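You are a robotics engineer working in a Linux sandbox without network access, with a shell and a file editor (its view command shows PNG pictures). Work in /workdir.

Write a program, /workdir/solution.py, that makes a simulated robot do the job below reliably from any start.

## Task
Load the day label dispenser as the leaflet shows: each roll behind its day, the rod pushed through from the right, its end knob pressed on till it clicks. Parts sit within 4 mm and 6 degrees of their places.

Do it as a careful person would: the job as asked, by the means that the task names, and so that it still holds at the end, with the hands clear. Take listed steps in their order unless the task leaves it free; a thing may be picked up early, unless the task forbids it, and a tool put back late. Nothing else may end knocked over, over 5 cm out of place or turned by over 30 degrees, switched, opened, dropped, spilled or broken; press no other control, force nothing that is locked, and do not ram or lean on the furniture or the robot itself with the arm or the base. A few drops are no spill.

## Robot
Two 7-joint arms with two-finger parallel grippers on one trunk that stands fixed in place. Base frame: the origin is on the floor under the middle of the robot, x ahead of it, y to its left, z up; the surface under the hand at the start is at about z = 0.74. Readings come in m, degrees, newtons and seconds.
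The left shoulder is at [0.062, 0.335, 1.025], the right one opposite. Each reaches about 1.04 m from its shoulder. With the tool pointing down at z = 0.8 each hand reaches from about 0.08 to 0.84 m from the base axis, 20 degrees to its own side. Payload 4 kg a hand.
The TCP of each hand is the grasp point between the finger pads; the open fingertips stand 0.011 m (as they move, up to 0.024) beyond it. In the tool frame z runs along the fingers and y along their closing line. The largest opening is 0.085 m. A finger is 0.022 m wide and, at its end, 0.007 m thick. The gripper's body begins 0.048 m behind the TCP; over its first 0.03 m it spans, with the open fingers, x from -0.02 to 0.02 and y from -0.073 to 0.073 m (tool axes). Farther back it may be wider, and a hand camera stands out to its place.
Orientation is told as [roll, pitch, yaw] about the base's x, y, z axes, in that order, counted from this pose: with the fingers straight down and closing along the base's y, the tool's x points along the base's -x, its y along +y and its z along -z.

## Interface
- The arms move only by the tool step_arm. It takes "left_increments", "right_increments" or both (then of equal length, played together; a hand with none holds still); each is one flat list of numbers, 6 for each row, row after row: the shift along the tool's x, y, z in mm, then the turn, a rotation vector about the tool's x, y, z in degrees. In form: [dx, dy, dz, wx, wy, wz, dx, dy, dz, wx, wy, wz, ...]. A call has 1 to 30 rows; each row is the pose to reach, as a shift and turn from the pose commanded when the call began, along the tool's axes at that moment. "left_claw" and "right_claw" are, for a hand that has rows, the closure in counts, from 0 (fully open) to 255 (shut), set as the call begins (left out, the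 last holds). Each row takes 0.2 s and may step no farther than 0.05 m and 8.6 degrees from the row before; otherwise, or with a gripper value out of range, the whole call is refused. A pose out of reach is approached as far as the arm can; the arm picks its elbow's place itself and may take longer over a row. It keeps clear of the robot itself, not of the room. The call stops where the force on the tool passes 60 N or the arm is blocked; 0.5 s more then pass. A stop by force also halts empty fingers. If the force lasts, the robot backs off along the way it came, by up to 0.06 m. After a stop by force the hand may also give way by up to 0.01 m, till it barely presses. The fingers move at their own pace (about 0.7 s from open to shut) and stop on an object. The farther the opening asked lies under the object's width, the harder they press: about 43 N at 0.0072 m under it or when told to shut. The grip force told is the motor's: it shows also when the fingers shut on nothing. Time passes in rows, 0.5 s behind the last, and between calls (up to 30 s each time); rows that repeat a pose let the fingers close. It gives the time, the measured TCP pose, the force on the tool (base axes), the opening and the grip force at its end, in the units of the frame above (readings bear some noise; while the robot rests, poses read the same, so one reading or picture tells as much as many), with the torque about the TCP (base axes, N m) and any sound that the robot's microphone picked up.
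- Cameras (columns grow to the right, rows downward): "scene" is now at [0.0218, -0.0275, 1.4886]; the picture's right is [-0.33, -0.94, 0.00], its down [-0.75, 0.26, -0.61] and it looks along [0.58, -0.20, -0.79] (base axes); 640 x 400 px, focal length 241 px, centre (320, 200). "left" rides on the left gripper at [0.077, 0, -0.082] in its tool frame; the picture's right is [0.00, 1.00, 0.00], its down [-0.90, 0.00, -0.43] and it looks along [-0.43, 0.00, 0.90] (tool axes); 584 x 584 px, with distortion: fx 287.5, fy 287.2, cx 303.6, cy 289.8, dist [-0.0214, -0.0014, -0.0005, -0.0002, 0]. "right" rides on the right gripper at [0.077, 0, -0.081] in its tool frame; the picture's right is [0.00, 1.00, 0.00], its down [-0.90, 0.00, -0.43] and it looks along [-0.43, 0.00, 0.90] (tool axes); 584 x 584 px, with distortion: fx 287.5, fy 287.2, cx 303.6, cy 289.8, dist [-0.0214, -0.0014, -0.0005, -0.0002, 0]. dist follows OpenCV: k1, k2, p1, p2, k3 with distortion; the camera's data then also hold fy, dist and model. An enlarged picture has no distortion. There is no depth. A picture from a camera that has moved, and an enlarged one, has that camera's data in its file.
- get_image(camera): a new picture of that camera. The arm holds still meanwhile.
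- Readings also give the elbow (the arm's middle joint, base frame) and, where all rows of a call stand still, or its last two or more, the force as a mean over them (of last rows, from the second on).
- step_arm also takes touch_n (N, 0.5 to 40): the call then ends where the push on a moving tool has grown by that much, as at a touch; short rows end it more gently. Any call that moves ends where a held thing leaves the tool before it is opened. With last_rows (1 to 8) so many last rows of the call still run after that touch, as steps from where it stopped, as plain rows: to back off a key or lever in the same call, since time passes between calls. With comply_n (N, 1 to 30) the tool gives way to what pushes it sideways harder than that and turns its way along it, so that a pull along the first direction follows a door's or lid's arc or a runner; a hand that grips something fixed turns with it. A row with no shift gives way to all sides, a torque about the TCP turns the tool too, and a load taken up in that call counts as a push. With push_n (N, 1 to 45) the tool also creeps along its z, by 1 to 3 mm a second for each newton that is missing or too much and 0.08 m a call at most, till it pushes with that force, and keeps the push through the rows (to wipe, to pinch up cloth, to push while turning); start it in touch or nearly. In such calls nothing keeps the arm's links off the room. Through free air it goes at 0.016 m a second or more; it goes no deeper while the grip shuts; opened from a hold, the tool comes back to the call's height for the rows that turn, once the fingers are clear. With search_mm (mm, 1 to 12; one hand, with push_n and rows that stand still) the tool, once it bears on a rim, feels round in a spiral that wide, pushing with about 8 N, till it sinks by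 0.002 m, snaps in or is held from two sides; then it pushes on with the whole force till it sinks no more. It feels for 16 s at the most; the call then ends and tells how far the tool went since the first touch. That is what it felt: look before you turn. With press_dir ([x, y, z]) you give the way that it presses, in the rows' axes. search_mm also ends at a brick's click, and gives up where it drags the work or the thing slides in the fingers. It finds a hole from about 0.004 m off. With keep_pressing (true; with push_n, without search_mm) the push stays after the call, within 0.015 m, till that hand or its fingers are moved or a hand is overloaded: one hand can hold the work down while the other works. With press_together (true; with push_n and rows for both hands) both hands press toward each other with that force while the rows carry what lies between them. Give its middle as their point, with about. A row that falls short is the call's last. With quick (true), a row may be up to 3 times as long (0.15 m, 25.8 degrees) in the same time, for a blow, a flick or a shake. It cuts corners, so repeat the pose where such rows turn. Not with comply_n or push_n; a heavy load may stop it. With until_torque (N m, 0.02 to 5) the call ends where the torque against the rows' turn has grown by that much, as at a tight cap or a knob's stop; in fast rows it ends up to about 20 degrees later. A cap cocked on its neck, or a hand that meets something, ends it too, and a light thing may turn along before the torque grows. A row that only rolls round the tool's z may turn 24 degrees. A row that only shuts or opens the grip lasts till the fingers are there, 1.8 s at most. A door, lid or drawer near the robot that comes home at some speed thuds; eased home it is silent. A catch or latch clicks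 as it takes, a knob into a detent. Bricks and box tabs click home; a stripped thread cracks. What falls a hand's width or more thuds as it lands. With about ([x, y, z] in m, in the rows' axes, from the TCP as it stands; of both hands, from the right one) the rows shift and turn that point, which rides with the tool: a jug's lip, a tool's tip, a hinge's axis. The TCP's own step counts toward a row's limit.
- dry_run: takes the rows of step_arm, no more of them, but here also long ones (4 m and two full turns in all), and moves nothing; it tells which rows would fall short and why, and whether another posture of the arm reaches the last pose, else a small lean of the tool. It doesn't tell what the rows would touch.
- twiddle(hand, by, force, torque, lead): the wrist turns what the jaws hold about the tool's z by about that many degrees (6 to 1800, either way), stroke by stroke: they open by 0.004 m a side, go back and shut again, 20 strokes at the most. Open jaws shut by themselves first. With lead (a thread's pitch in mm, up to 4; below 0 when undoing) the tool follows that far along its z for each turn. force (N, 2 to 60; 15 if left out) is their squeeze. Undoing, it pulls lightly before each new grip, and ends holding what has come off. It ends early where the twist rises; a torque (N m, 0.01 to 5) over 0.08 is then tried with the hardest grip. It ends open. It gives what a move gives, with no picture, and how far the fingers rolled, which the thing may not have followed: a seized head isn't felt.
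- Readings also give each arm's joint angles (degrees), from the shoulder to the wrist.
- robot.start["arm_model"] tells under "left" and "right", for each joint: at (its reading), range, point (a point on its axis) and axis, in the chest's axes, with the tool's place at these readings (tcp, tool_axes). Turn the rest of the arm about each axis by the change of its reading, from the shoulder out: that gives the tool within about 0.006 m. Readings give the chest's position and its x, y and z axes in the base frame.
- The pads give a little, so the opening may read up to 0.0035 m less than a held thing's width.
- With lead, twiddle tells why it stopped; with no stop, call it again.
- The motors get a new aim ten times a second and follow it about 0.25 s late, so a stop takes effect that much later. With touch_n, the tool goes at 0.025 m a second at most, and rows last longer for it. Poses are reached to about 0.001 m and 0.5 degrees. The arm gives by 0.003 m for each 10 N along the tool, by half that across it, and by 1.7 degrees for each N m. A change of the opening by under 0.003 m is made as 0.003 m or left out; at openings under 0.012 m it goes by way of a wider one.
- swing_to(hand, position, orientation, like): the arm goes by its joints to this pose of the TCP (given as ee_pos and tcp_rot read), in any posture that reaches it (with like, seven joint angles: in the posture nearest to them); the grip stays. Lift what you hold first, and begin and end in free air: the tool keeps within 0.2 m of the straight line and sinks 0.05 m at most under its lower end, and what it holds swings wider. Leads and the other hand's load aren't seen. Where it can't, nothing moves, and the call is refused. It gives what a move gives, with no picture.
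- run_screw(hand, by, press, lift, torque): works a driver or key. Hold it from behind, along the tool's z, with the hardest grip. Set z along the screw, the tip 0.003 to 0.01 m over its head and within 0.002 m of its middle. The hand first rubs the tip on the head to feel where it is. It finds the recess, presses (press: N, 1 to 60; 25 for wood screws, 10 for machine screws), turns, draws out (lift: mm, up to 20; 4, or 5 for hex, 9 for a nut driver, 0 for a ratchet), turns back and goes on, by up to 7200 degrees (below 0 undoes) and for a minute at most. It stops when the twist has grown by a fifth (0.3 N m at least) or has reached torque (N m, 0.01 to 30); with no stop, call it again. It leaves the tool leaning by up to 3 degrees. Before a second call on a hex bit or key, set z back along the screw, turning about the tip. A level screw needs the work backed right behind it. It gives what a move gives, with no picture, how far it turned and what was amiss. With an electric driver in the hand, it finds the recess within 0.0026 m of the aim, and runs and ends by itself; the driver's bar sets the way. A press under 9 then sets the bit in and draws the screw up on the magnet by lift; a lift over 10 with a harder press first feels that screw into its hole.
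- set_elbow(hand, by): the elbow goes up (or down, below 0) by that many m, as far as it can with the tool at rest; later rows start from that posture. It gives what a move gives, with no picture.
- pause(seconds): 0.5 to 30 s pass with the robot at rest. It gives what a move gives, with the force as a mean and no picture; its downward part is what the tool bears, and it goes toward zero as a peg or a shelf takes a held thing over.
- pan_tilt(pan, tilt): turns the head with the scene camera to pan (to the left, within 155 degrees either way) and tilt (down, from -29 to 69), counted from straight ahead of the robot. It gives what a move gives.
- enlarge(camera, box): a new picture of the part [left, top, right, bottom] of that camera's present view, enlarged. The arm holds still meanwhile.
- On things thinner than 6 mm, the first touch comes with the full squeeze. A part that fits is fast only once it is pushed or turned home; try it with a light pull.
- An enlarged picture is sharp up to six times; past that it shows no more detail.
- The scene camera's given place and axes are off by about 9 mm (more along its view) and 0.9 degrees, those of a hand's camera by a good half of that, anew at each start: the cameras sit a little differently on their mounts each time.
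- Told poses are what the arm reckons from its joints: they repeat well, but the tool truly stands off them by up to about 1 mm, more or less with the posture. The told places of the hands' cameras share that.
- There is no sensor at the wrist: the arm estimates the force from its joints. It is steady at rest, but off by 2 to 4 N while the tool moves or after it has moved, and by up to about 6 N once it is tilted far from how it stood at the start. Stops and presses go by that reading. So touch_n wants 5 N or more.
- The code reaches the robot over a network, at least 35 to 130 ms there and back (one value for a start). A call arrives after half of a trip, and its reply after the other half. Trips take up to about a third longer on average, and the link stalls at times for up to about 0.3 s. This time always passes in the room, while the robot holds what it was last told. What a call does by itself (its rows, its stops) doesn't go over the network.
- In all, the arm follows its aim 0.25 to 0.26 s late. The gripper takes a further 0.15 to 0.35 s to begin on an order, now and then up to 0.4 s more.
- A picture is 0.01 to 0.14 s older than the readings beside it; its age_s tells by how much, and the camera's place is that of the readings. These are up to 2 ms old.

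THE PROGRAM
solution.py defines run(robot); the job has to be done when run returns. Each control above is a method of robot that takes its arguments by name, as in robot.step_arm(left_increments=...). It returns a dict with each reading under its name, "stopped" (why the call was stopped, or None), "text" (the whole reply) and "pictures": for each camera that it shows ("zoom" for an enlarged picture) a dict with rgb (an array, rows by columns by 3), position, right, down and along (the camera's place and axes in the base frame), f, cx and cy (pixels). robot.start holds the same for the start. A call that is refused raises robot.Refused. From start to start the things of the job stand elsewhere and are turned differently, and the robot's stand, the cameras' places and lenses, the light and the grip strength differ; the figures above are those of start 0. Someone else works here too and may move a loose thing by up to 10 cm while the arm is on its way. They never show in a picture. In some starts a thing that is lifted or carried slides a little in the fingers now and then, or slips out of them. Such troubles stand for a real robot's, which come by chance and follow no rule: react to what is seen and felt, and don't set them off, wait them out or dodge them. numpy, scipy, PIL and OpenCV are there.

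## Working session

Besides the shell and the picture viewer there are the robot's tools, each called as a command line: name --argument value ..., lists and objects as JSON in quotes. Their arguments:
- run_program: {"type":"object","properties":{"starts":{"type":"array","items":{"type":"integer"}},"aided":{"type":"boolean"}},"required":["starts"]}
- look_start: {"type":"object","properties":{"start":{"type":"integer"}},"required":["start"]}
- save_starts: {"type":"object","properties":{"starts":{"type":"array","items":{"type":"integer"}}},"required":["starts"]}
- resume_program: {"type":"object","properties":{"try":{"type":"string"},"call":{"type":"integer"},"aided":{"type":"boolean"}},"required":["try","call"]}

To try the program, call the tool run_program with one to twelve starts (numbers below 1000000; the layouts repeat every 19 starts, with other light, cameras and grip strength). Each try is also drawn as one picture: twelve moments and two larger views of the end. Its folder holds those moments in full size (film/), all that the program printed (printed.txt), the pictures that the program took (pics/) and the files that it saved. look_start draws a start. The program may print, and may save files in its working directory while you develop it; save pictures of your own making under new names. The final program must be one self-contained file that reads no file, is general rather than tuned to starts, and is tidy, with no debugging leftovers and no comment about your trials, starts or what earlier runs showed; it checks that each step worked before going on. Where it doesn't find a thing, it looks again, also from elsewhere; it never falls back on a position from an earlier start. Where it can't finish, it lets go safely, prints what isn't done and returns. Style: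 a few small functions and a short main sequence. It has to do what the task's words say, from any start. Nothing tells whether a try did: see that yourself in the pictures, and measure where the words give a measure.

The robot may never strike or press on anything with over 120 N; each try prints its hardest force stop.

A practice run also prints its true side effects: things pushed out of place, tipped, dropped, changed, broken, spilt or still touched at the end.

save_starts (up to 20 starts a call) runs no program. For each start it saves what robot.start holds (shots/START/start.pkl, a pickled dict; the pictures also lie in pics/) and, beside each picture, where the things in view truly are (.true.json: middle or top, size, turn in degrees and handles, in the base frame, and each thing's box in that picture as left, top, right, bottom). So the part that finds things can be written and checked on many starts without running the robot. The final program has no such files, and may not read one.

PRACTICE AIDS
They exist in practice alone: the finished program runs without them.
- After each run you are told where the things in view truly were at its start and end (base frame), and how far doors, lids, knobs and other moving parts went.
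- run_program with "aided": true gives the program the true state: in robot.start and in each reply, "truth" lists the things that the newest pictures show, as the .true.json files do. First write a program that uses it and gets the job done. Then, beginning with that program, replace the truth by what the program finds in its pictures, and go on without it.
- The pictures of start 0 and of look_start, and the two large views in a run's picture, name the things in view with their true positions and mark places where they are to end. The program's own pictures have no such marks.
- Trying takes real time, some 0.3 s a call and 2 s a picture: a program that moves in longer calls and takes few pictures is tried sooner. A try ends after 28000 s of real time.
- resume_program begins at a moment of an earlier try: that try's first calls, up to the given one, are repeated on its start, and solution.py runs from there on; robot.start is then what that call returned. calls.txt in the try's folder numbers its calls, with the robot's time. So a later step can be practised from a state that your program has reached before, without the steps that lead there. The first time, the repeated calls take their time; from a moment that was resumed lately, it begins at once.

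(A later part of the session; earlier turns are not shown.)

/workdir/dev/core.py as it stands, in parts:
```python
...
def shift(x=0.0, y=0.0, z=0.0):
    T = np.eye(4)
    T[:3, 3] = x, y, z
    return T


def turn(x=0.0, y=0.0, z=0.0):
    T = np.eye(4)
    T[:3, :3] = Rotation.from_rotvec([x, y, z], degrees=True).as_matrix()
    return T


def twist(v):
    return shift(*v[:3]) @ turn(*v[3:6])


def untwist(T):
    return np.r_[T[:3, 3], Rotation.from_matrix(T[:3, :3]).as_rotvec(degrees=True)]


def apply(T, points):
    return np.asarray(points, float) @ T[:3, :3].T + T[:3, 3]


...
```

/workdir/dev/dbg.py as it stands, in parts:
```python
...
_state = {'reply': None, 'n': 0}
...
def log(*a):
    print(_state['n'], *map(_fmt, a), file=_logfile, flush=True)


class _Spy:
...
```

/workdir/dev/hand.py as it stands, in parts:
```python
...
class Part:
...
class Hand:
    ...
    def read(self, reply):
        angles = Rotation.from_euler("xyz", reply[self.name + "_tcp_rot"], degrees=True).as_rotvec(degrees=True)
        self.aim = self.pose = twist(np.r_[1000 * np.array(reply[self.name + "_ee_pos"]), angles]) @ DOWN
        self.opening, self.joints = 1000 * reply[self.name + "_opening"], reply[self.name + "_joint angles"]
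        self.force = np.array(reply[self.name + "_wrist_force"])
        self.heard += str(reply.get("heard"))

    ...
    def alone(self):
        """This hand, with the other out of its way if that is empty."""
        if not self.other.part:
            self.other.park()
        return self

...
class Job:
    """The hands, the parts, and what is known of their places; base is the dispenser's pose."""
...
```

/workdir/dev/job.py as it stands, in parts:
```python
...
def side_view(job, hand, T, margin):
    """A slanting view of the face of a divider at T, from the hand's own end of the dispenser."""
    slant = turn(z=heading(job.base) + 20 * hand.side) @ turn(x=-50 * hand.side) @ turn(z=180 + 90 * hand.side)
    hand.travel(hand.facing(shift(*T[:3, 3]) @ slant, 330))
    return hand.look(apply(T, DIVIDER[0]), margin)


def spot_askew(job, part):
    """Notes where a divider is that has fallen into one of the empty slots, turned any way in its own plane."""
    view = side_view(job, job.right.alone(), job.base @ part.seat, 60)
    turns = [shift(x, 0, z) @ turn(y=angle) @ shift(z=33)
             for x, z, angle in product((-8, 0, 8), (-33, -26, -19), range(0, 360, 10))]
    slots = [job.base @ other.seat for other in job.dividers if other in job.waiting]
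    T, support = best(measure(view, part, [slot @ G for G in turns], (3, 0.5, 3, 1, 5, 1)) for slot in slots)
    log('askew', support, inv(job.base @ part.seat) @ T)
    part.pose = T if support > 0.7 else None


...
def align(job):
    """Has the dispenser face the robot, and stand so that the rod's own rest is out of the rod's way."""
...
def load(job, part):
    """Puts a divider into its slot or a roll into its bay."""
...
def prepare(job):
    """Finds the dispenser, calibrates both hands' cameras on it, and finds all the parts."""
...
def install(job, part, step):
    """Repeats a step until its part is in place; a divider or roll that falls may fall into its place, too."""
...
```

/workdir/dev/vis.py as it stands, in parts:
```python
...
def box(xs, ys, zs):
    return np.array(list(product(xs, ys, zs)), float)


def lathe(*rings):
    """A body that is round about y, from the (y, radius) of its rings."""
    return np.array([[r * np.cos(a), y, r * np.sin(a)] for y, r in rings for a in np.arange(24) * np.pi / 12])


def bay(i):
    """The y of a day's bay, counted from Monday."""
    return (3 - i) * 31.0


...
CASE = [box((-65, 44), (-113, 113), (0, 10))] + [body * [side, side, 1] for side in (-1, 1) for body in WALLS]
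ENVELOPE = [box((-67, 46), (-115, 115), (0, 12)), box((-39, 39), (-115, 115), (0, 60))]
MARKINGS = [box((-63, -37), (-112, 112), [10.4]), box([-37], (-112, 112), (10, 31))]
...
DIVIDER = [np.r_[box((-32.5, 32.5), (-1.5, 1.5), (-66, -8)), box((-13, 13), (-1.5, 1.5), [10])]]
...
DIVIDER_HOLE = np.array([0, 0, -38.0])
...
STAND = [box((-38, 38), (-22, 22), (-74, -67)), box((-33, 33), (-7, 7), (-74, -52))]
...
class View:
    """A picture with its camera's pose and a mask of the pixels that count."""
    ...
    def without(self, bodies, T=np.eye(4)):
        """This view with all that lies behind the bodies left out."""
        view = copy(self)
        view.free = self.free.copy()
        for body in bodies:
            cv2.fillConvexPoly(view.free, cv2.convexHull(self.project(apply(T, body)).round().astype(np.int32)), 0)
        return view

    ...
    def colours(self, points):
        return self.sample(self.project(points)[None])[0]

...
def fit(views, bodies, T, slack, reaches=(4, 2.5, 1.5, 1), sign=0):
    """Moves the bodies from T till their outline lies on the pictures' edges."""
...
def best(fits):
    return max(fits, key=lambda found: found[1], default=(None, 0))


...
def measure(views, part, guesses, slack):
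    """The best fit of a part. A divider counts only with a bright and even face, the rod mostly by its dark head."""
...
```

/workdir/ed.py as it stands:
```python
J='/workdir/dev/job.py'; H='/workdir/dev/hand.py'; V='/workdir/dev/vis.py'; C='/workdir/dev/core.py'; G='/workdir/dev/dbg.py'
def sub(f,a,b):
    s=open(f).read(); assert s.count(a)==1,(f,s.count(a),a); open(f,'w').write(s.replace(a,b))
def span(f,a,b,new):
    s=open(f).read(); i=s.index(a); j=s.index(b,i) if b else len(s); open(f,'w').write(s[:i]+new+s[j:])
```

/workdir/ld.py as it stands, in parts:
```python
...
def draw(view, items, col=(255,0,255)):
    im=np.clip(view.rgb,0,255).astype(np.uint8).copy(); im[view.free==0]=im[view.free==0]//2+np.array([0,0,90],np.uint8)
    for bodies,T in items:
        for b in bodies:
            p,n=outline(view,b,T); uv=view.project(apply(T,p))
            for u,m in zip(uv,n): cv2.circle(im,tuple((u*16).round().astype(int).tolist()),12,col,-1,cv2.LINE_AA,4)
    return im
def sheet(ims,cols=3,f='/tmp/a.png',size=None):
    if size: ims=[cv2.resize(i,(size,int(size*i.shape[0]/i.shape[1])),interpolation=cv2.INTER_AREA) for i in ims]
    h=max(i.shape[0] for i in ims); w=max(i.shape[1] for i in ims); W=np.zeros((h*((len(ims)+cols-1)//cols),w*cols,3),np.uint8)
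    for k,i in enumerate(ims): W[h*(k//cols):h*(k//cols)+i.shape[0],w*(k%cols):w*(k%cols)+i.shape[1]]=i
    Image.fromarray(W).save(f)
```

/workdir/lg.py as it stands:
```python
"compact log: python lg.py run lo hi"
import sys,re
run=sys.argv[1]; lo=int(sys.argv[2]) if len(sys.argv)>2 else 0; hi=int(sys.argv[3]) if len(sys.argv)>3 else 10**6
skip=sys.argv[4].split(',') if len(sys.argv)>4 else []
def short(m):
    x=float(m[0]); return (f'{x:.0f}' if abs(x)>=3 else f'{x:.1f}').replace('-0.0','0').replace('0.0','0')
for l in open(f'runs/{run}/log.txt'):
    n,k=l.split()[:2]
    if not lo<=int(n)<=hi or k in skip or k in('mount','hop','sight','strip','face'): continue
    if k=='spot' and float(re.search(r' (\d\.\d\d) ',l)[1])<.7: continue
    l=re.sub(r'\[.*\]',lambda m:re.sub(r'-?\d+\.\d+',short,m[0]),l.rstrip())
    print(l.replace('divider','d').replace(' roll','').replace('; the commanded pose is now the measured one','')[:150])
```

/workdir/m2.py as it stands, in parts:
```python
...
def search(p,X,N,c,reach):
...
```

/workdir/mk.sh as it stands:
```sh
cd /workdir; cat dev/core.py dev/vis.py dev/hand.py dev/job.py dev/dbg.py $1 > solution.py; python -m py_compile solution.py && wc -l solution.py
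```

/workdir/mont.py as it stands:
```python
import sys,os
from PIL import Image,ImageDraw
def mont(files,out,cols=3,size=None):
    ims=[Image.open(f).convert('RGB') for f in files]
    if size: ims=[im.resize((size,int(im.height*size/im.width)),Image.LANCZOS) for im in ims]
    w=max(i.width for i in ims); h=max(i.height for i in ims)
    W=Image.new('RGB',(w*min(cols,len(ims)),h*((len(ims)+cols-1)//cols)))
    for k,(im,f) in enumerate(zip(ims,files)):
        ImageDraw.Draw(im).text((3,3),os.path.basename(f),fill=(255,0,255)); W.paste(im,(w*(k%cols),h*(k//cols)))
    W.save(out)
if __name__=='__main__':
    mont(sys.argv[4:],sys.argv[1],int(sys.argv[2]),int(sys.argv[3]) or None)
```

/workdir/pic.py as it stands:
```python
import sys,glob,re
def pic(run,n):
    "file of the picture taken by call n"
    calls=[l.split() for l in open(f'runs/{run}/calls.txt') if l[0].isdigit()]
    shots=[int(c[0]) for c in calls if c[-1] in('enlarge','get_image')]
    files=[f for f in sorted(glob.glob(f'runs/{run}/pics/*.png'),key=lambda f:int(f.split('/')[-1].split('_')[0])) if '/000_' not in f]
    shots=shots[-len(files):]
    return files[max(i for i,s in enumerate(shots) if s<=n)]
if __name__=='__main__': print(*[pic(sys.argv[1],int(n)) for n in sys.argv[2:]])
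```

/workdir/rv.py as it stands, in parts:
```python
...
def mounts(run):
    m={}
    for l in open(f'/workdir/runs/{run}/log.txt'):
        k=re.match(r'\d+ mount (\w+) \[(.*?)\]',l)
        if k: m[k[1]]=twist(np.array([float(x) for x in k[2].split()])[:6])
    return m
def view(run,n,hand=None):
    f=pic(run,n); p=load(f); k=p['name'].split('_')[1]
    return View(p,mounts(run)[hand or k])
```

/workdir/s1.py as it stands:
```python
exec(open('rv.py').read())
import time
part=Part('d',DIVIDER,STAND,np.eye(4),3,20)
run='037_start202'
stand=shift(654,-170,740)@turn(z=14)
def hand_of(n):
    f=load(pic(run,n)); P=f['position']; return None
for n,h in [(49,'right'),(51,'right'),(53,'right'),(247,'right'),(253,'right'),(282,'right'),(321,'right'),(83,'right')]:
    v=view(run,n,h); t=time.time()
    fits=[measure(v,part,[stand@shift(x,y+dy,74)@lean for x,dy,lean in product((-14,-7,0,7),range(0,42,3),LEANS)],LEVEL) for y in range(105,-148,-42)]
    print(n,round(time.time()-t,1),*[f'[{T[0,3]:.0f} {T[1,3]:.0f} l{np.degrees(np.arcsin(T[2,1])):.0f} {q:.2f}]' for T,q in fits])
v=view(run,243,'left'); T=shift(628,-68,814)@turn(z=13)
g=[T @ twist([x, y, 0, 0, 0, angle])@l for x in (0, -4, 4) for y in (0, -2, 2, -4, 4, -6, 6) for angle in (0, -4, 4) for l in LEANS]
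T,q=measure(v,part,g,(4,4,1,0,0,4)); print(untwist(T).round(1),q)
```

resume_program --try "043_start218" --call 183 --aided true

```text
start 218: the program ran to its end; ended at 795 s after 315 calls; force stops 0; side effects: none; picture: runs/045_start218/film.png
truly, at the start (base frame, m): label dispenser middle [0.536, 0.175, 0.768], turned -95.0 degrees; roll divider middle [0.525, 0.0, 0.786], turned -100.0 degrees; roll divider middle [0.518, -0.041, 0.786], turned -100.0 degrees; roll divider middle [0.511, -0.082, 0.786], turned -100.0 degrees; roll divider middle [0.504, -0.124, 0.786], turned -100.0 degrees; roll divider middle [0.496, -0.165, 0.786], turned -100.0 degrees; roll divider middle [0.489, -0.206, 0.786], turned -100.0 degrees; monday label roll middle [0.403, 0.267, 0.773], turned 0.0 degrees; tuesday label roll middle [0.399, 0.099, 0.773], turned 0.0 degrees; wednesday label roll middle [0.408, 0.435, 0.773], turned 0.0 degrees; thursday label roll middle [0.4, 0.155, 0.773], turned 0.0 degrees; friday label roll middle [0.407, 0.379, 0.773], turned 0.0 degrees; saturday label roll middle [0.402, 0.211, 0.773], turned 0.0 degrees; sunday label roll middle [0.405, 0.323, 0.773], turned 0.0 degrees; dispenser rod middle [0.669, -0.048, 0.767], turned 174.0 degrees; end knob middle [0.589, 0.398, 0.76], turned -2.0 degrees
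truly, at the end (base frame, m): label dispenser middle [0.536, 0.175, 0.768], turned -95.0 degrees; roll divider middle [0.552, 0.252, 0.788], turned -95.0 degrees; roll divider middle [0.549, 0.221, 0.788], turned -95.0 degrees; roll divider middle [0.547, 0.19, 0.788], turned -95.0 degrees; roll divider middle [0.544, 0.159, 0.788], turned -95.0 degrees; roll divider middle [0.542, 0.13, 0.788], turned -95.0 degrees; roll divider middle [0.54, 0.097, 0.788], turned -95.0 degrees; monday label roll middle [0.403, 0.267, 0.773], turned 0.0 degrees; tuesday label roll middle [0.399, 0.099, 0.773], turned 0.0 degrees; wednesday label roll middle [0.408, 0.435, 0.773], turned 0.0 degrees; thursday label roll middle [0.4, 0.155, 0.773], turned 0.0 degrees; friday label roll middle [0.407, 0.379, 0.773], turned 0.0 degrees; saturday label roll middle [0.402, 0.211, 0.773], turned 0.0 degrees; sunday label roll middle [0.405, 0.323, 0.773], turned 0.0 degrees; dispenser rod middle [0.669, -0.048, 0.767], turned 174.0 degrees; end knob middle [0.589, 0.398, 0.76], turned -2.0 degrees
```

```bash
cd /workdir; python lg.py 044_start211 0 400 divider; echo; python lg.py 045_start218 0 400 divider | head -90
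```

```text
4 resumed 043_start211 /workdir/runs/043_start211/state090.pkl
12 spot d 2 0.83 [655 142 799 99 -6 148]
18 study d 2 1.00 [654 140 804 98 -3 147]
18 choose d 2 True [left 3 119] [654 140 804 98 -3 147]
22 reach d 2 [0.1 -0.2 -0.3 -0.2 0.2 -0.2]
23 grip 2.9
25 pass [121 3 True]
29 reach d 2 [0.4 1.0 -0.1 0 0.2 -0.1]
30 grip 2.9
38 doubt 0.91 [2.4 -0.9 0 -0.2 0 0]
40 held d 2 0.70 2.9 [0.1 -0.3 -0.6 0 -0.1 0.3]
41 held d 2 0.91 2.9 [2.2 -0.8 0 -0.2 0 0]
50 check d 2 1.00 [-0.3 0.5 -0.5 -0.2 0 -0.2]

4 resumed 043_start218 /workdir/runs/043_start218/state172.pkl
16 study d 6 0.62 [559 127 799 13 -40 77]
27 askew 0.65 [39 -0.3 -6 0.8 63 0.4]
27 unwind right [30 15 24 126 -85 46 -56] [85 -380 -15 50 -32 107]
71 study d 6 0.69 [449 426 820 -6 -1.1 -91]
71 choose d 6 True [left 3 9] [449 426 820 -6 -1.1 -91]
76 reach d 6 [0.1 -0.3 0.2 -0.2 0.1 0.2]
77 grip 0.00
100 askew 0.68 [38 -0.1 -10 -0.4 64 1.5]
100 unwind right [1.8 15 -10 124 -81 37 -58] [87 -381 -17 50 -32 106]
143 askew 0.62 [39 0 -9 0.5 64 2.5]
143 unwind right [6 15 -5 124 -81 38 -59] [74 -72 102 50 -32 106]
182 askew 0.65 [38 0.1 -10 0.2 64 2.2]
182 unwind right [0.4 15 -12 124 -81 36 -58] [86 -381 -17 50 -32 106]
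204 askew 0.67 [-29 0 -41 2.2 -117 -1.7]
204 unwind right [0.5 15 -12 124 -80 36 -59] [87 -380 -17 50 -32 107]
245 askew 0.65 [38 -0.3 -7 1.0 63 0.5]
245 unwind right [5 15 -6 124 -81 38 -59] [86 -47 102 50 -32 106]
281 askew 0.73 [38 0 -10 -0.2 64 1.9]
281 choose d 6 True [left 3 40] [578 95 806 2.5 64 -2.5]
281 unwind right [0.4 15 -12 124 -80 36 -59] [87 -380 -16 50 -32 107]
288 reach d 6 [-0.3 -0.6 0.2 0 -0.2 0.1]
289 grip 3.0
293 doubt 0.69 [-0.6 -0.2 0 0 0 0]
295 held d 6 0.78 3.0 [-2.9 0.1 -0.5 0.2 -0.7 -0.1]
296 held d 6 0.40 3.0 [2.2 -0.3 0 0.1 0 0]
310 unwind left [82 48 61 132 34 -24 -79] [47 -17 37 -0.3 44 -0.3]
314 check d 6 0.99 [1.1 -0.2 0.1 -0.1 0 0]
```

```bash
cd /workdir; ls runs/043_start217/state* runs/043_start214/state* | tr '\n' ' '; cat > dev/t3.py <<'EOF'


def run(robot):
    job = Job(_Spy(robot))
    _state['job'] = job
    prepare(job)
    align(job)
    for part in job.dividers:
        spot_askew(job, part) if False else None
        T = part.pose
        spot_askew(job, part)
        part.pose = T
        install(job, part, load)
EOF
python - <<'EOF'
from ed import *
sub(J,"    view = side_view(job, job.right.alone(), job.base @ part.seat, 60)\n","    view = side_view(job, job.right.alone(), job.base @ part.seat, 60).without(CASE[2::2], job.base)\n")
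EOF
grep -n "WALLS\|^CASE" dev/vis.py; python mont.py /tmp/a.png 2 500 $(python pic.py 045_start218 27 281)
```

```text
runs/043_start214/state095.pkl runs/043_start214/state115.pkl runs/043_start214/state219.pkl runs/043_start214/state239.pkl runs/043_start214/state313.pkl runs/043_start214/state334.pkl runs/043_start214/state358.pkl runs/043_start214/state379.pkl runs/043_start214/state399.pkl runs/043_start214/state431.pkl runs/043_start214/state451.pkl runs/043_start214/state471.pkl runs/043_start214/state510.pkl runs/043_start214/state574.pkl runs/043_start214/state599.pkl runs/043_start214/state637.pkl runs/043_start217/state074.pkl runs/043_start217/state095.pkl runs/043_start217/state115.pkl runs/043_start217/state135.pkl runs/043_start217/state155.pkl runs/043_start217/state175.pkl runs/043_start217/state188.pkl runs/043_start217/state209.pkl runs/043_start217/state250.pkl runs/043_start217/state263.pkl runs/043_start217/state284.pkl runs/043_start217/state304.pkl runs/043_start217/state324.pkl runs/043_start217/state344.pkl runs/043_start217/state369.pkl runs/043_start217/state429.pkl 50:WALLS = [box((28, 37), (-113, 113), (0, 31.5)), box((-37, 37), (107, 113), (0, 56))]
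51:CASE = [box((-65, 44), (-113, 113), (0, 10))] + [body * [side, side, 1] for side in (-1, 1) for body in WALLS]Traceback (most recent call last):
  File "/workdir/pic.py", line 9, in <module>
    if __name__=='__main__': print(*[pic(sys.argv[1],int(n)) for n in sys.argv[2:]])
                                     ~~~^^^^^^^^^^^^^^^^^^^^
  File "/workdir/pic.py", line 8, in pic
    return files[max(i for i,s in enumerate(shots) if s<=n)]
                 ~~~^^^^^^^^^^^^^^^^^^^^^^^^^^^^^^^^^^^^^^^
ValueError: max() iterable argument is empty
Traceback (most recent call last):
  File "/workdir/mont.py", line 12, in <module>
    mont(sys.argv[4:],sys.argv[1],int(sys.argv[2]),int(sys.argv[3]) or None)
    ~~~~^^^^^^^^^^^^^^^^^^^^^^^^^^^^^^^^^^^^^^^^^^^^^^^^^^^^^^^^^^^^^^^^^^^^
  File "/workdir/mont.py", line 6, in mont
    w=max(i.width for i in ims); h=max(i.height for i in ims)
ValueError: max() iterable argument is empty
```

View /tmp/a.png

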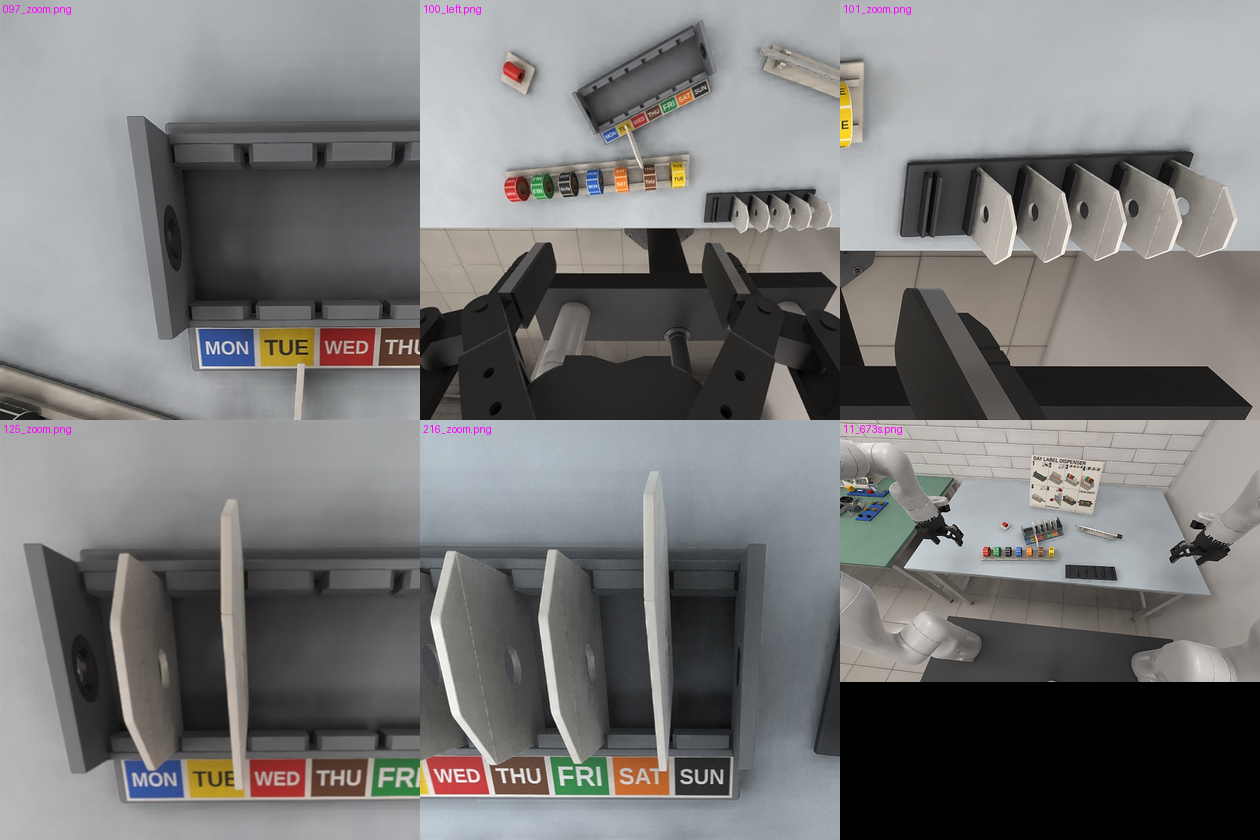

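```bash
cd /workdir; python - <<'EOF'
from ed import *
span(V,"WALLS = [","ENVELOPE =",'''SIDE_WALL = [box((28, 37), (-113, 113), (0, 31.5))]
END_WALL = [box((-37, 37), (-113, -107), (0, 56))]
CASE = [box((-65, 44), (-113, 113), (0, 10))] + [wall * [k, k, 1] for k in (-1, 1) for wall in SIDE_WALL + END_WALL]
''')
sub(J,"CASE[2::2]","END_WALL")
sub('/workdir/dev/t3.py',"        spot_askew(job, part) if False else None\n","")
EOF
sh mk.sh dev/t3.py; ls runs/045_start218/pics | grep -v json | head -20 | tr '\n' ' '
```

```text
1687 solution.py
217_left.png 219_right.png 221_right.png 222_zoom.png 223_zoom.png 224_zoom.png 225_zoom.png 227_zoom.png 228_zoom.png 230_zoom.png 232_zoom.png 235_right.png 236_zoom.png 237_zoom.png 238_zoom.png 239_zoom.png 240_zoom.png 241_zoom.png 242_zoom.png 244_zoom.png 
```

run_program --starts '[218,206,217]' --aided true

```text
start 218: the program ran to its end; ended at 376 s after 217 calls; force stops 0; side effects: none; picture: runs/046_start218/film.png
truly, at the start (base frame, m): label dispenser middle [0.536, 0.175, 0.768], turned -95.0 degrees; roll divider middle [0.525, 0.0, 0.786], turned -100.0 degrees; roll divider middle [0.518, -0.041, 0.786], turned -100.0 degrees; roll divider middle [0.511, -0.082, 0.786], turned -100.0 degrees; roll divider middle [0.504, -0.124, 0.786], turned -100.0 degrees; roll divider middle [0.496, -0.165, 0.786], turned -100.0 degrees; roll divider middle [0.489, -0.206, 0.786], turned -100.0 degrees; monday label roll middle [0.403, 0.267, 0.773], turned 0.0 degrees; tuesday label roll middle [0.399, 0.099, 0.773], turned 0.0 degrees; wednesday label roll middle [0.408, 0.435, 0.773], turned 0.0 degrees; thursday label roll middle [0.4, 0.155, 0.773], turned 0.0 degrees; friday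 label roll middle [0.407, 0.379, 0.773], turned 0.0 degrees; saturday label roll middle [0.402, 0.211, 0.773], turned 0.0 degrees; sunday label roll middle [0.405, 0.323, 0.773], turned 0.0 degrees; dispenser rod middle [0.669, -0.048, 0.767], turned 174.0 degrees; end knob middle [0.589, 0.398, 0.76], turned -2.0 degrees
truly, at the end (base frame, m): label dispenser middle [0.536, 0.175, 0.768], turned -95.0 degrees; roll divider middle [0.552, 0.252, 0.788], turned -95.0 degrees; roll divider middle [0.54, 0.098, 0.788], turned -95.0 degrees; roll divider middle [0.55, 0.221, 0.788], turned -95.0 degrees; roll divider middle [0.548, 0.19, 0.788], turned -95.0 degrees; roll divider middle [0.544, 0.16, 0.788], turned -95.0 degrees; roll divider middle [0.542, 0.128, 0.788], turned -95.0 degrees; monday label roll middle [0.403, 0.267, 0.773], turned 0.0 degrees; tuesday label roll middle [0.399, 0.099, 0.773], turned 0.0 degrees; wednesday label roll middle [0.408, 0.435, 0.773], turned 0.0 degrees; thursday label roll middle [0.4, 0.155, 0.773], turned 0.0 degrees; friday label roll middle [0.407, 0.379, 0.773], turned 0.0 degrees; saturday label roll middle [0.402, 0.211, 0.773], turned 0.0 degrees; sunday label roll middle [0.405, 0.323, 0.773], turned 0.0 degrees; dispenser rod middle [0.669, -0.048, 0.767], turned 174.0 degrees; end knob middle [0.589, 0.398, 0.76], turned -2.0 degrees

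start 206: the program ran to its end; ended at 436 s after 219 calls; force stops 0; side effects: none; picture: runs/046_start206/film.png
truly, at the start (base frame, m): label dispenser middle [0.668, 0.119, 0.768], turned -65.0 degrees; roll divider middle [0.426, -0.046, 0.786], turned -87.0 degrees; roll divider middle [0.428, -0.088, 0.786], turned -87.0 degrees; roll divider middle [0.43, -0.13, 0.786], turned -87.0 degrees; roll divider middle [0.432, -0.172, 0.786], turned -87.0 degrees; roll divider middle [0.434, -0.214, 0.786], turned -87.0 degrees; roll divider middle [0.435, -0.256, 0.786], turned -87.0 degrees; monday label roll middle [0.5, 0.22, 0.773], turned -88.0 degrees; tuesday label roll middle [0.515, 0.053, 0.773], turned -88.0 degrees; wednesday label roll middle [0.485, 0.387, 0.773], turned -88.0 degrees; thursday label roll middle [0.51, 0.108, 0.773], turned -88.0 degrees; friday label roll middle [0.49, 0.332, 0.773], turned -88.0 degrees; saturday label roll middle [0.505, 0.164, 0.773], turned -88.0 degrees; sunday label roll middle [0.495, 0.276, 0.773], turned -88.0 degrees; dispenser rod middle [0.693, -0.201, 0.767], turned 165.0 degrees; end knob middle [0.698, 0.348, 0.76], turned -32.0 degrees
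truly, at the end (base frame, m): label dispenser middle [0.668, 0.119, 0.768], turned -65.0 degrees; roll divider middle [0.71, 0.053, 0.788], turned -64.0 degrees; roll divider middle [0.644, 0.194, 0.788], turned -65.0 degrees; roll divider middle [0.657, 0.166, 0.788], turned -65.0 degrees; roll divider middle [0.671, 0.137, 0.788], turned -65.0 degrees; roll divider middle [0.683, 0.109, 0.788], turned -65.0 degrees; roll divider middle [0.696, 0.081, 0.788], turned -65.0 degrees; monday label roll middle [0.5, 0.22, 0.773], turned -88.0 degrees; tuesday label roll middle [0.515, 0.053, 0.773], turned -88.0 degrees; wednesday label roll middle [0.485, 0.387, 0.773], turned -88.0 degrees; thursday label roll middle [0.51, 0.108, 0.773], turned -88.0 degrees; friday label roll middle [0.49, 0.332, 0.773], turned -88.0 degrees; saturday label roll middle [0.505, 0.164, 0.773], turned -88.0 degrees; sunday label roll middle [0.495, 0.276, 0.773], turned -88.0 degrees; dispenser rod middle [0.693, -0.201, 0.767], turned 165.0 degrees; end knob middle [0.698, 0.348, 0.76], turned -32.0 degrees

start 217: the program ran to its end; ended at 370 s after 216 calls; force stops 0; side effects: none; picture: runs/046_start217/film.png
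truly, at the start (base frame, m): label dispenser middle [0.714, -0.016, 0.768], turned -82.0 degrees; roll divider middle [0.544, -0.28, 0.786], turned -60.0 degrees; roll divider middle [0.565, -0.316, 0.786], turned -60.0 degrees; roll divider middle [0.586, -0.353, 0.786], turned -60.0 degrees; roll divider middle [0.608, -0.389, 0.786], turned -60.0 degrees; roll divider middle [0.629, -0.425, 0.786], turned -60.0 degrees; roll divider middle [0.65, -0.461, 0.786], turned -60.0 degrees; monday label roll middle [0.534, 0.096, 0.773], turned -86.0 degrees; tuesday label roll middle [0.523, -0.072, 0.773], turned -86.0 degrees; wednesday label roll middle [0.544, 0.263, 0.773], turned -88.0 degrees; thursday label roll middle [0.526, -0.016, 0.773], turned -88.0 degrees; friday label roll middle [0.541, 0.208, 0.773], turned -86.0 degrees; saturday label roll middle [0.53, 0.04, 0.773], turned -86.0 degrees; sunday label roll middle [0.537, 0.152, 0.773], turned -90.0 degrees; dispenser rod middle [0.751, -0.361, 0.767], turned 173.0 degrees; end knob middle [0.799, 0.205, 0.76], turned 17.0 degrees
truly, at the end (base frame, m): label dispenser middle [0.712, -0.013, 0.768], turned -93.0 degrees; roll divider middle [0.726, 0.064, 0.788], turned -93.0 degrees; roll divider middle [0.724, 0.033, 0.788], turned -93.0 degrees; roll divider middle [0.718, -0.091, 0.788], turned -93.0 degrees; roll divider middle [0.722, 0.001, 0.788], turned -93.0 degrees; roll divider middle [0.721, -0.029, 0.788], turned -93.0 degrees; roll divider middle [0.718, -0.06, 0.788], turned -93.0 degrees; monday label roll middle [0.534, 0.096, 0.773], turned -86.0 degrees; tuesday label roll middle [0.523, -0.072, 0.773], turned -86.0 degrees; wednesday label roll middle [0.544, 0.263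, 0.773], turned -88.0 degrees; thursday label roll middle [0.526, -0.016, 0.773], turned -88.0 degrees; friday label roll middle [0.541, 0.208, 0.773], turned -86.0 degrees; saturday label roll middle [0.53, 0.04, 0.773], turned -86.0 degrees; sunday label roll middle [0.537, 0.152, 0.773], turned -90.0 degrees; dispenser rod middle [0.751, -0.361, 0.767], turned 173.0 degrees; end knob middle [0.799, 0.205, 0.76], turned 17.0 degrees
```

```bash
cd /workdir; grep -h askew runs/046_*/log.txt; grep -h -E "STOP|unwind" runs/046_*/log.txt | cut -c1-140 | head -30
```

```text
69 askew 0.40 [-25.8 -155.1 -7.9 0.23 -31.9 0.19]
96 askew 0.51 [-4.9 0.27 13.9 -0.39 6.7 1.35]
123 askew 0.48 [-3.0 -0.04 -53.1 -0.79 169.6 1.9]
147 askew 0.59 [-9.8 0.26 13.4 0.04 -1.11 -0.12]
171 askew 0.52 [-6.6 0.01 14.1 -1.31 0.97 -0.99]
195 askew 0.00 [-8.0 0.17 13.7 -0.82 0.68 -0.61]
80 askew 0.69 [-25.8 -155.1 -4.7 -0.52 -30.7 0.02]
102 askew 0.62 [-3.8 -0.17 -51.5 -0.54 170.2 0.61]
124 askew 0.60 [-25.0 -61.5 -5.2 -0.79 -30.0 0.95]
146 askew 0.69 [-26.3 -61.6 -3.7 -0.41 -30.7 -0.91]
168 askew 0.59 [-3.0 -0.05 -51.3 -1.07 169.2 1.50]
196 askew 0.00 [8.9 -0.13 -45.4 0.04 146.7 1.9]
74 askew 0.63 [-24.7 -155.4 -6.9 0.24 -31.7 -1.04]
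99 askew 0.48 [-8.9 -123.7 -1.6 0.17 -1.46 -1.09]
124 askew 0.53 [-25.7 -92.6 -6.5 -1.28 -31.3 -0.19]
150 askew 0.44 [-26.3 -61.6 -5.8 -0.67 -31.2 0.68]
173 askew 0.00 [2.2 0.06 -50.4 2.2 159.9 1.9]
196 askew 0.00 [5.7 -0.08 -50.3 0.77 154.3 0.90]
14 unwind left [24.0 7.2 3.2 144.7 17.6 0.20 -38.4] [25.7 1.9 -3.0 13.1 28.0 -88.1]
20 unwind left [-16.7 9.7 -28.5 139.8 3.1 3.7 76.5] [-50.5 -64.9 97.1 13.4 28.3 87.9]
28 unwind left [43.3 7.9 19.2 136.8 -2.1 7.7 -112.7] [33.6 268.3 66.8 -28.2 13.2 -87.7]
74 unwind right [49.5 22.7 21.7 112.8 -91.8 32.5 -69.5] [98.9 -535.8 -15.9 49.4 -31.8 106.2]
99 unwind right [17.7 21.4 -14.9 114.8 -86.0 21.4 -67.1] [97.3 -505.1 -15.0 49.1 -31.9 106.2]
124 unwind right [14.7 19.4 -13.3 117.7 -85.7 24.7 -64.6] [95.4 -474.0 -14.9 49.3 -31.5 106.4]
150 unwind right [11.0 17.7 -11.5 120.2 -84.7 29.1 -62.7] [37.3 178.4 -106.9 47.2 -33.5 102.1]
173 unwind right [-7.7 17.9 -28.6 122.2 -79.9 26.7 -62.3] [35.8 210.3 -108.3 47.5 -33.3 102.2]
196 unwind right [-8.5 16.2 -22.6 123.7 -78.4 32.8 -60.3] [37.2 241.4 -108.2 47.6 -33.5 102.1]
```

```bash
cd /workdir; cat ld.py rv.py pic.py; grep -n "mount" runs/046_start218/log.txt | tail -2; grep "sight" runs/046_start218/log.txt | head -3; cat runs/045_start218/calls.txt | sed -n '1,3p;205,212p'
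```

```text
exec(''.join(open(f'/workdir/dev/{f}.py').read() for f in ('core','vis','hand'))); log=lambda *a:None
from dv import load,loadrun
from PIL import Image
np.set_printoptions(precision=1,suppress=True,linewidth=200)
def draw(view, items, col=(255,0,255)):
    im=np.clip(view.rgb,0,255).astype(np.uint8).copy(); im[view.free==0]=im[view.free==0]//2+np.array([0,0,90],np.uint8)
    for bodies,T in items:
        for b in bodies:
            p,n=outline(view,b,T); uv=view.project(apply(T,p))
            for u,m in zip(uv,n): cv2.circle(im,tuple((u*16).round().astype(int).tolist()),12,col,-1,cv2.LINE_AA,4)
    return im
def sheet(ims,cols=3,f='/tmp/a.png',size=None):
    if size: ims=[cv2.resize(i,(size,int(size*i.shape[0]/i.shape[1])),interpolation=cv2.INTER_AREA) for i in ims]
    h=max(i.shape[0] for i in ims); w=max(i.shape[1] for i in ims); W=np.zeros((h*((len(ims)+cols-1)//cols),w*cols,3),np.uint8)
    for k,i in enumerate(ims): W[h*(k//cols):h*(k//cols)+i.shape[0],w*(k%cols):w*(k%cols)+i.shape[1]]=i
    Image.fromarray(W).save(f)
exec(open('/workdir/ld.py').read())
import re
from pic import pic
def mounts(run):
    m={}
    for l in open(f'/workdir/runs/{run}/log.txt'):
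        k=re.match(r'\d+ mount (\w+) \[(.*?)\]',l)
        if k: m[k[1]]=twist(np.array([float(x) for x in k[2].split()])[:6])
    return m
def view(run,n,hand=None):
    f=pic(run,n); p=load(f); k=p['name'].split('_')[1]
    return View(p,mounts(run)[hand or k])
import sys,glob,re
def pic(run,n):
    "file of the picture taken by call n"
    calls=[l.split() for l in open(f'runs/{run}/calls.txt') if l[0].isdigit()]
    shots=[int(c[0]) for c in calls if c[-1] in('enlarge','get_image')]
    files=[f for f in sorted(glob.glob(f'runs/{run}/pics/*.png'),key=lambda f:int(f.split('/')[-1].split('_')[0])) if '/000_' not in f]
    shots=shots[-len(files):]
    return files[max(i for i,s in enumerate(shots) if s<=n)]
if __name__=='__main__': print(*[pic(sys.argv[1],int(n)) for n in sys.argv[2:]])
6:49 mount right [0.63 0.80 -1.5 0.11 0.37 0.09 -1.09 -0.30 -0.46 -0.21] 9 0.59
7:49 mount right [0.62 0.77 -1.5 0.10 0.38 0.10 -0.00 -0.00 0.00 0.00] 9 0.59
78 sight left 1.00 [546.5 175.1 739.8 0.00 0.00 -4.8]
103 sight left 1.00 [546.5 175.3 739.7 0.00 0.00 -4.8]
128 sight left 1.00 [546.8 173.9 740.0 0.00 0.00 -5.1]
1 1.1 s pause
2 1.1 s get_image
3 2.2 s pause
205 305.2 s enlarge
206 306.4 s enlarge
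207 307.6 s enlarge
208 308.8 s enlarge
209 314.3 s step_arm
210 314.3 s enlarge
211 320.0 s swing_to
212 321.2 s step_arm
```

```bash
cd /workdir; cat > r7.py <<'EOF'
exec(open('/workdir/rv.py').read())
import glob
def base_at(run,n):
    T=None
    for l in open(f'runs/{run}/log.txt'):
        w=l.split()
        if w[1]=='sight' and (int(w[0])<=n or T is None): T=twist(np.array([float(x) for x in re.search(r'\[(.*)\]',l)[1].split()]))
    return T
cases=[]
for run in ('046_start218','046_start206','046_start217'):
    ns=[int(l.split()[0]) for l in open(f'runs/{run}/log.txt') if ' askew ' in l]
    for i,n in enumerate(ns): cases.append((run,i,view(run,n,'right'),base_at(run,n)))
for n in (27,100,143,182,204,245,281):
    cases.append(('045',5,View(load(pic('045_start218',n+183)),mounts('043_start218')['right']),base_at('043_start218',180)))
part=Part('d',DIVIDER,STAND,None,3,20)
turns = [shift(x, 0, z) @ turn(y=angle) @ shift(z=33) for x, z, angle in product((-8, 0, 8), (-33, -26, -19), range(0, 360, 10))]
ims=[]
for run,i,v,base in cases:
    v=v.without(END_WALL,base); out=[]
    for slack in ((3, 0.5, 3, 1, 5, 1),(3,.5,3,0,5,1)):
        fs=[measure(v,part,[base@shift(0,bay(k+.5),76)@G for G in turns],slack) for k in range(i,6)]
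        T,q=best(fs)
        face=v.colours(apply(T, box((-25, -13, 13, 25), [0], (-55, -40, -27, -14))))
        hole=fit(v,[lathe((-1.5,6.5))+DIVIDER_HOLE],T,(1,0,1,0,0,0),(1.5,1),1)[1]
        out.append(f'{q:.2f} face {np.median(face)/np.percentile(v.rgb,80):.2f} hole {hole:.2f} {untwist(inv(base)@T)[[0,1,2,4]]}')
    print(run,i,*out)
    if len(ims)<1 or run=='045' and len(ims)<4 or i==3 and len(ims)<3: ims.append(draw(v,[(DIVIDER,T)]))
sheet(ims,2,size=500)
EOF
python r7.py
```

```text
046_start218 0 0.54 face 0.49 hole 0.00 [-25.7 -77.8  68.5 -31.6] 0.27 face 0.50 hole 0.00 [23.8 15.6 52.1 77.5]
046_start218 1 0.51 face 0.50 hole 0.00 [-24.8 -77.3  68.9 -31.5] 0.35 face 0.54 hole 0.00 [  1.7 -77.5  12.9 160.6]
046_start218 2 0.55 face 0.54 hole 0.00 [-25.7 -77.1  69.6 -31.2] 0.31 face 0.53 hole 0.00 [ 23.3 -77.2  51.3  79. ]
046_start218 3 0.49 face 0.49 hole 0.00 [-26.  -77.2  70.  -31.1] 0.34 face 0.58 hole 0.24 [ -9.2 -15.5  92.9  -3.8]
046_start218 4 0.00 face 0.53 hole 0.96 [  2.4 -46.4  25.7 159.6] 0.26 face 0.62 hole 0.08 [ -6.9 -46.6  92.6   0.1]
046_start218 5 0.00 face 0.56 hole 0.96 [  5.7 -77.6  25.7 154.2] 0.32 face 0.63 hole 0.12 [ -6.1 -77.3  91.9   3.4]
046_start206 0 0.48 face 0.54 hole 0.00 [-24.7 -77.7  68.5 -31.6] 0.28 face 0.52 hole 0.00 [23.9 15.6 52.4 78.7]
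046_start206 1 0.54 face 0.58 hole 0.08 [-7.  46.5 89.7  1. ] 0.33 face 0.58 hole 0.20 [-5.6 46.7 91.3 -0. ]
046_start206 2 0.54 face 0.57 hole 0.96 [ -2.9  15.6  22.7 169.6] 0.32 face 0.59 hole 0.00 [ -1.  -77.4   8.5 168. ]
046_start206 3 0.61 face 0.61 hole 0.28 [ -9.7 -15.2  89.4  -1. ] 0.28 face 0.60 hole 0.12 [ -6.4 -15.4  91.   -0.9]
046_start206 4 0.51 face 0.59 hole 0.20 [ -6.8 -46.6  90.    0.1] 0.28 face 0.59 hole 0.20 [ -6.7 -46.6  91.3   0.2]
046_start206 5 0.00 face 0.56 hole 0.24 [ -8.3 -77.4  89.7   0.3] 0.00 face 0.56 hole 0.32 [-10.8 -77.3  90.9  -1.6]
046_start217 0 0.67 face 0.50 hole 0.04 [-25.5 -77.6  70.9 -30.7] 0.32 face 0.49 hole 0.00 [-30.7  15.7  68.5 -39.8]
046_start217 1 0.62 face 0.58 hole 0.92 [ -3.8  46.4  24.5 170.3] 0.35 face 0.52 hole 0.04 [  1.  -77.7  12.6 162.2]
046_start217 2 0.58 face 0.52 hole 0.04 [  8.8 -77.5  11.8 149.6] 0.39 face 0.54 hole 0.00 [ -14.   -77.5    9.7 -170.1]
046_start217 3 0.68 face 0.49 hole 0.04 [-26.3 -77.2  72.4 -30.7] 0.34 face 0.61 hole 0.24 [ -8.4 -15.4  93.1  -0.9]
046_start217 4 0.60 face 0.55 hole 0.96 [ -3.  -46.5  24.8 169.2] 0.31 face 0.61 hole 0.32 [ -5.2 -46.4  93.5   1.6]
046_start217 5 0.58 face 0.60 hole 0.88 [ 11.3 -77.5  31.3 142.6] 0.49 face 0.64 hole 0.16 [ 25.4 -77.5  53.8  90. ]
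045 5 0.67 face 0.59 hole 0.72 [ 39.4 -77.6  67.   63.9] 0.83 face 0.58 hole 0.72 [ -27.4  -77.7   34.6 -116.9]
045 5 0.84 face 0.61 hole 0.44 [ 39.3 -77.3  66.9  63.6] 0.78 face 0.59 hole 0.72 [ -27.5  -77.6   34.6 -117. ]
045 5 0.00 face 0.57 hole 0.72 [ 21.9 -77.5  18.2 153. ] 0.83 face 0.60 hole 0.68 [ -26.   -77.8   34.8 -117.1]
045 5 0.68 face 0.62 hole 0.40 [ 39.3 -77.4  66.9  63.9] 0.81 face 0.59 hole 0.72 [ -27.4  -77.7   34.3 -116.9]
045 5 0.66 face 0.58 hole 0.72 [ -27.6  -77.7   35.1 -117.2] 0.78 face 0.58 hole 0.68 [ -27.3  -77.6   34.8 -117. ]
045 5 0.00 face 0.57 hole 0.72 [ 20.1 -77.5  19.7 152.8] 0.81 face 0.59 hole 0.68 [ -26.7  -77.7   35.1 -117. ]
045 5 0.90 face 0.61 hole 0.40 [ 39.3 -77.4  67.1  63.8] 0.80 face 0.60 hole 0.72 [ -27.5  -77.6   34.8 -117. ]
```

View /tmp/a.png

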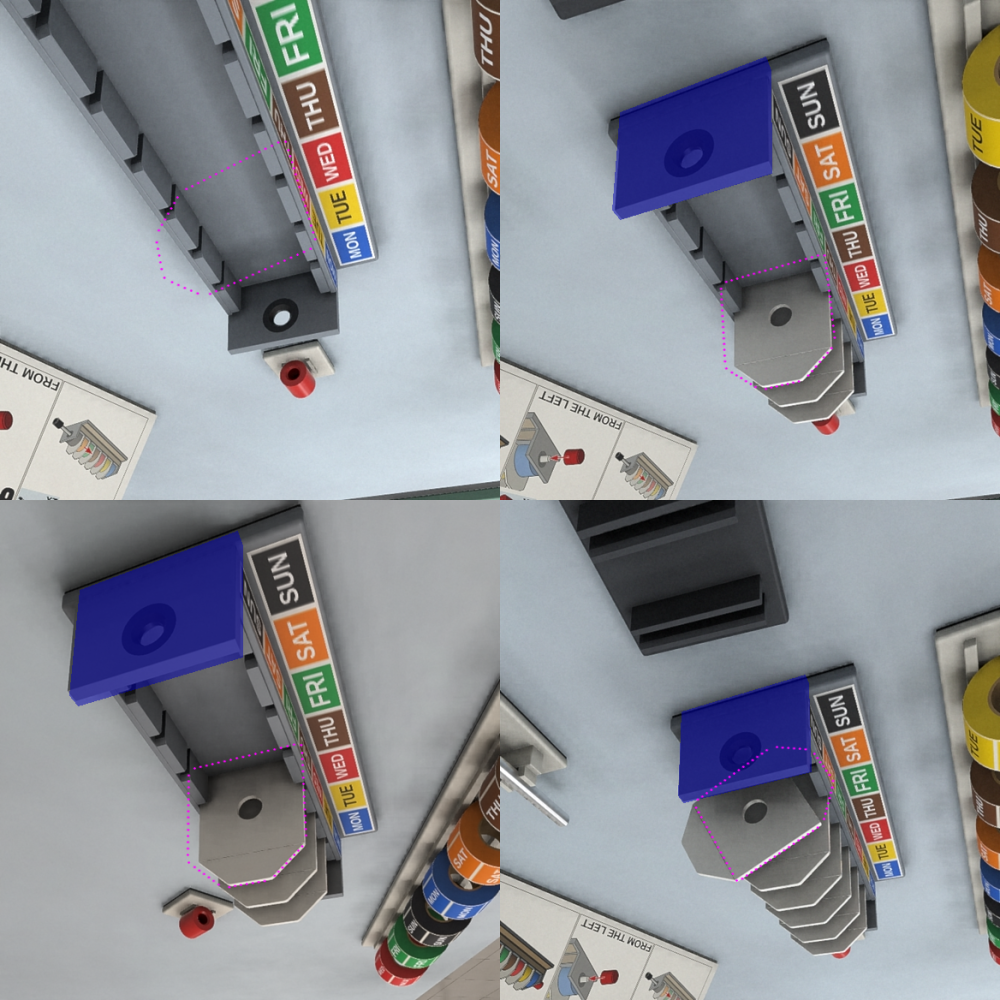

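```bash
cd /workdir; python - <<'EOF'
s=open('r7.py').read()
s=s[:s.index('turns = [')]+'''
import time
from multiprocessing import Pool
def one(c):
    run,i,v,base=cases[c]; t=time.time()
    v=v.without(END_WALL,base); out=[]
    offsets=[shift(x,0,z) for x in range(-9,10,3) for z in range(-33,-17,3)]
    fs=[measure(v,part,[base@shift(0,bay(k+.5),76)@G@turn(y=a+d)@shift(z=33) for G in offsets for d in range(0,60,5)],(3,.5,3,1,5,1)) for k in range(i,min(i+1,6)) for a in range(0,360,60)]
    fs.sort(key=lambda f:-f[1])
    return f'{run} {i} '+' | '.join(f'{q:.2f} {untwist(inv(base)@T)[[0,1,2,4]]}' for T,q in fs[:2])+f' {time.time()-t:.0f}s'
cv2.setNumThreads(1)
with Pool(4) as p:
    for l in p.map(one,range(len(cases))): print(l)
'''
open('r8.py','w').write(s)
EOF
nproc; python r8.py
```

```text
2
046_start218 0 0.00 [-10.9  77.1  78.8  -1.7] | 0.00 [23.8 77.5 44.9 86.2] 15s
046_start218 1 0.54 [-7.4 46.6 91.5  5.5] | 0.47 [ -4.   46.7  22.6 170.7] 13s
046_start218 2 0.54 [-10.8  15.8  90.4  -1.5] | 0.52 [-12.9  15.5  90.8  -4.6] 13s
046_start218 3 0.49 [ -6.9 -15.3  91.    4.8] | 0.49 [  0.3 -15.4  23.8 164. ] 14s
046_start218 4 0.57 [ -3.8 -46.6  23.5 169.3] | 0.54 [ -9.1 -46.4  91.   -0.3] 14s
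046_start218 5 0.68 [ -3.  -77.5  23.2 167.9] | 0.60 [ -6.9 -77.5  90.3   5.4] 13s
046_start206 0 0.00 [-11.5  77.4  91.2  -3.9] | 0.00 [23.5 77.3 42.9 89.6] 15s
046_start206 1 0.57 [-9.9 46.5 90.  -1.8] | 0.54 [-9.  46.6 89.9  0.3] 13s
046_start206 2 0.56 [ 26.8  15.5  49.6 105.8] | 0.55 [-12.5  15.7  90.4  -4.5] 13s
046_start206 3 0.53 [-10.2 -15.3  18.6 179.2] | 0.53 [-13.3 -15.4  89.8  -5.4] 16s
046_start206 4 0.55 [-17.8 -46.5  89.  -16.4] | 0.52 [ -3.9 -46.9  22.5 169.8] 15s
046_start206 5 0.51 [-17.8 -77.7  88.8 -16.9] | 0.42 [-43.7 -77.3  45.8 -96.6] 13s
046_start217 0 0.00 [-11.9  77.3  82.2  -4. ] | 0.00 [22.3 77.6 42.3 90. ] 14s
046_start217 1 0.60 [ -3.6  46.2  24.7 169.8] | 0.54 [-6.2 46.4 91.8  1. ] 13s
046_start217 2 0.53 [-9.6 15.7 90.7 -1.3] | 0.49 [ 26.   15.7  53.2 102. ] 15s
046_start217 3 0.58 [-12.9 -15.5  92.   -4.8] | 0.53 [ -15.   -15.4   24.4 -173.3] 16s
046_start217 4 0.59 [ -5.  -46.3  91.9   2.4] | 0.57 [-16.9 -46.3  90.9 -15. ] 13s
046_start217 5 0.59 [  3.4 -77.6  27.4 155.8] | 0.55 [ -9.  -77.6  91.6   0. ] 11s
045 5 0.85 [ 39.6 -77.2  66.9  63.5] | 0.80 [ 38.8 -78.   68.9  62.9] 12s
045 5 0.83 [ 39.2 -77.4  67.   63.5] | 0.83 [ 39.2 -77.4  67.   63.5] 11s
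045 5 0.79 [ 39.9 -77.9  69.7  62.7] | 0.72 [ -26.   -77.5   35.3 -117.3] 14s
045 5 0.86 [ 39.4 -77.2  67.   63.4] | 0.82 [ -28.6  -78.    35.8 -117.3] 12s
045 5 0.81 [ 39.4 -77.5  67.3  63.5] | 0.73 [ -27.4  -77.6   34.8 -117.1] 14s
045 5 0.77 [ 39.2 -77.8  69.8  62.8] | 0.76 [ 39.3 -77.8  69.7  62.8] 10s
045 5 0.88 [ 39.3 -77.4  67.2  63.6] | 0.70 [ -27.3  -77.6   34.9 -118.3] 7s
```

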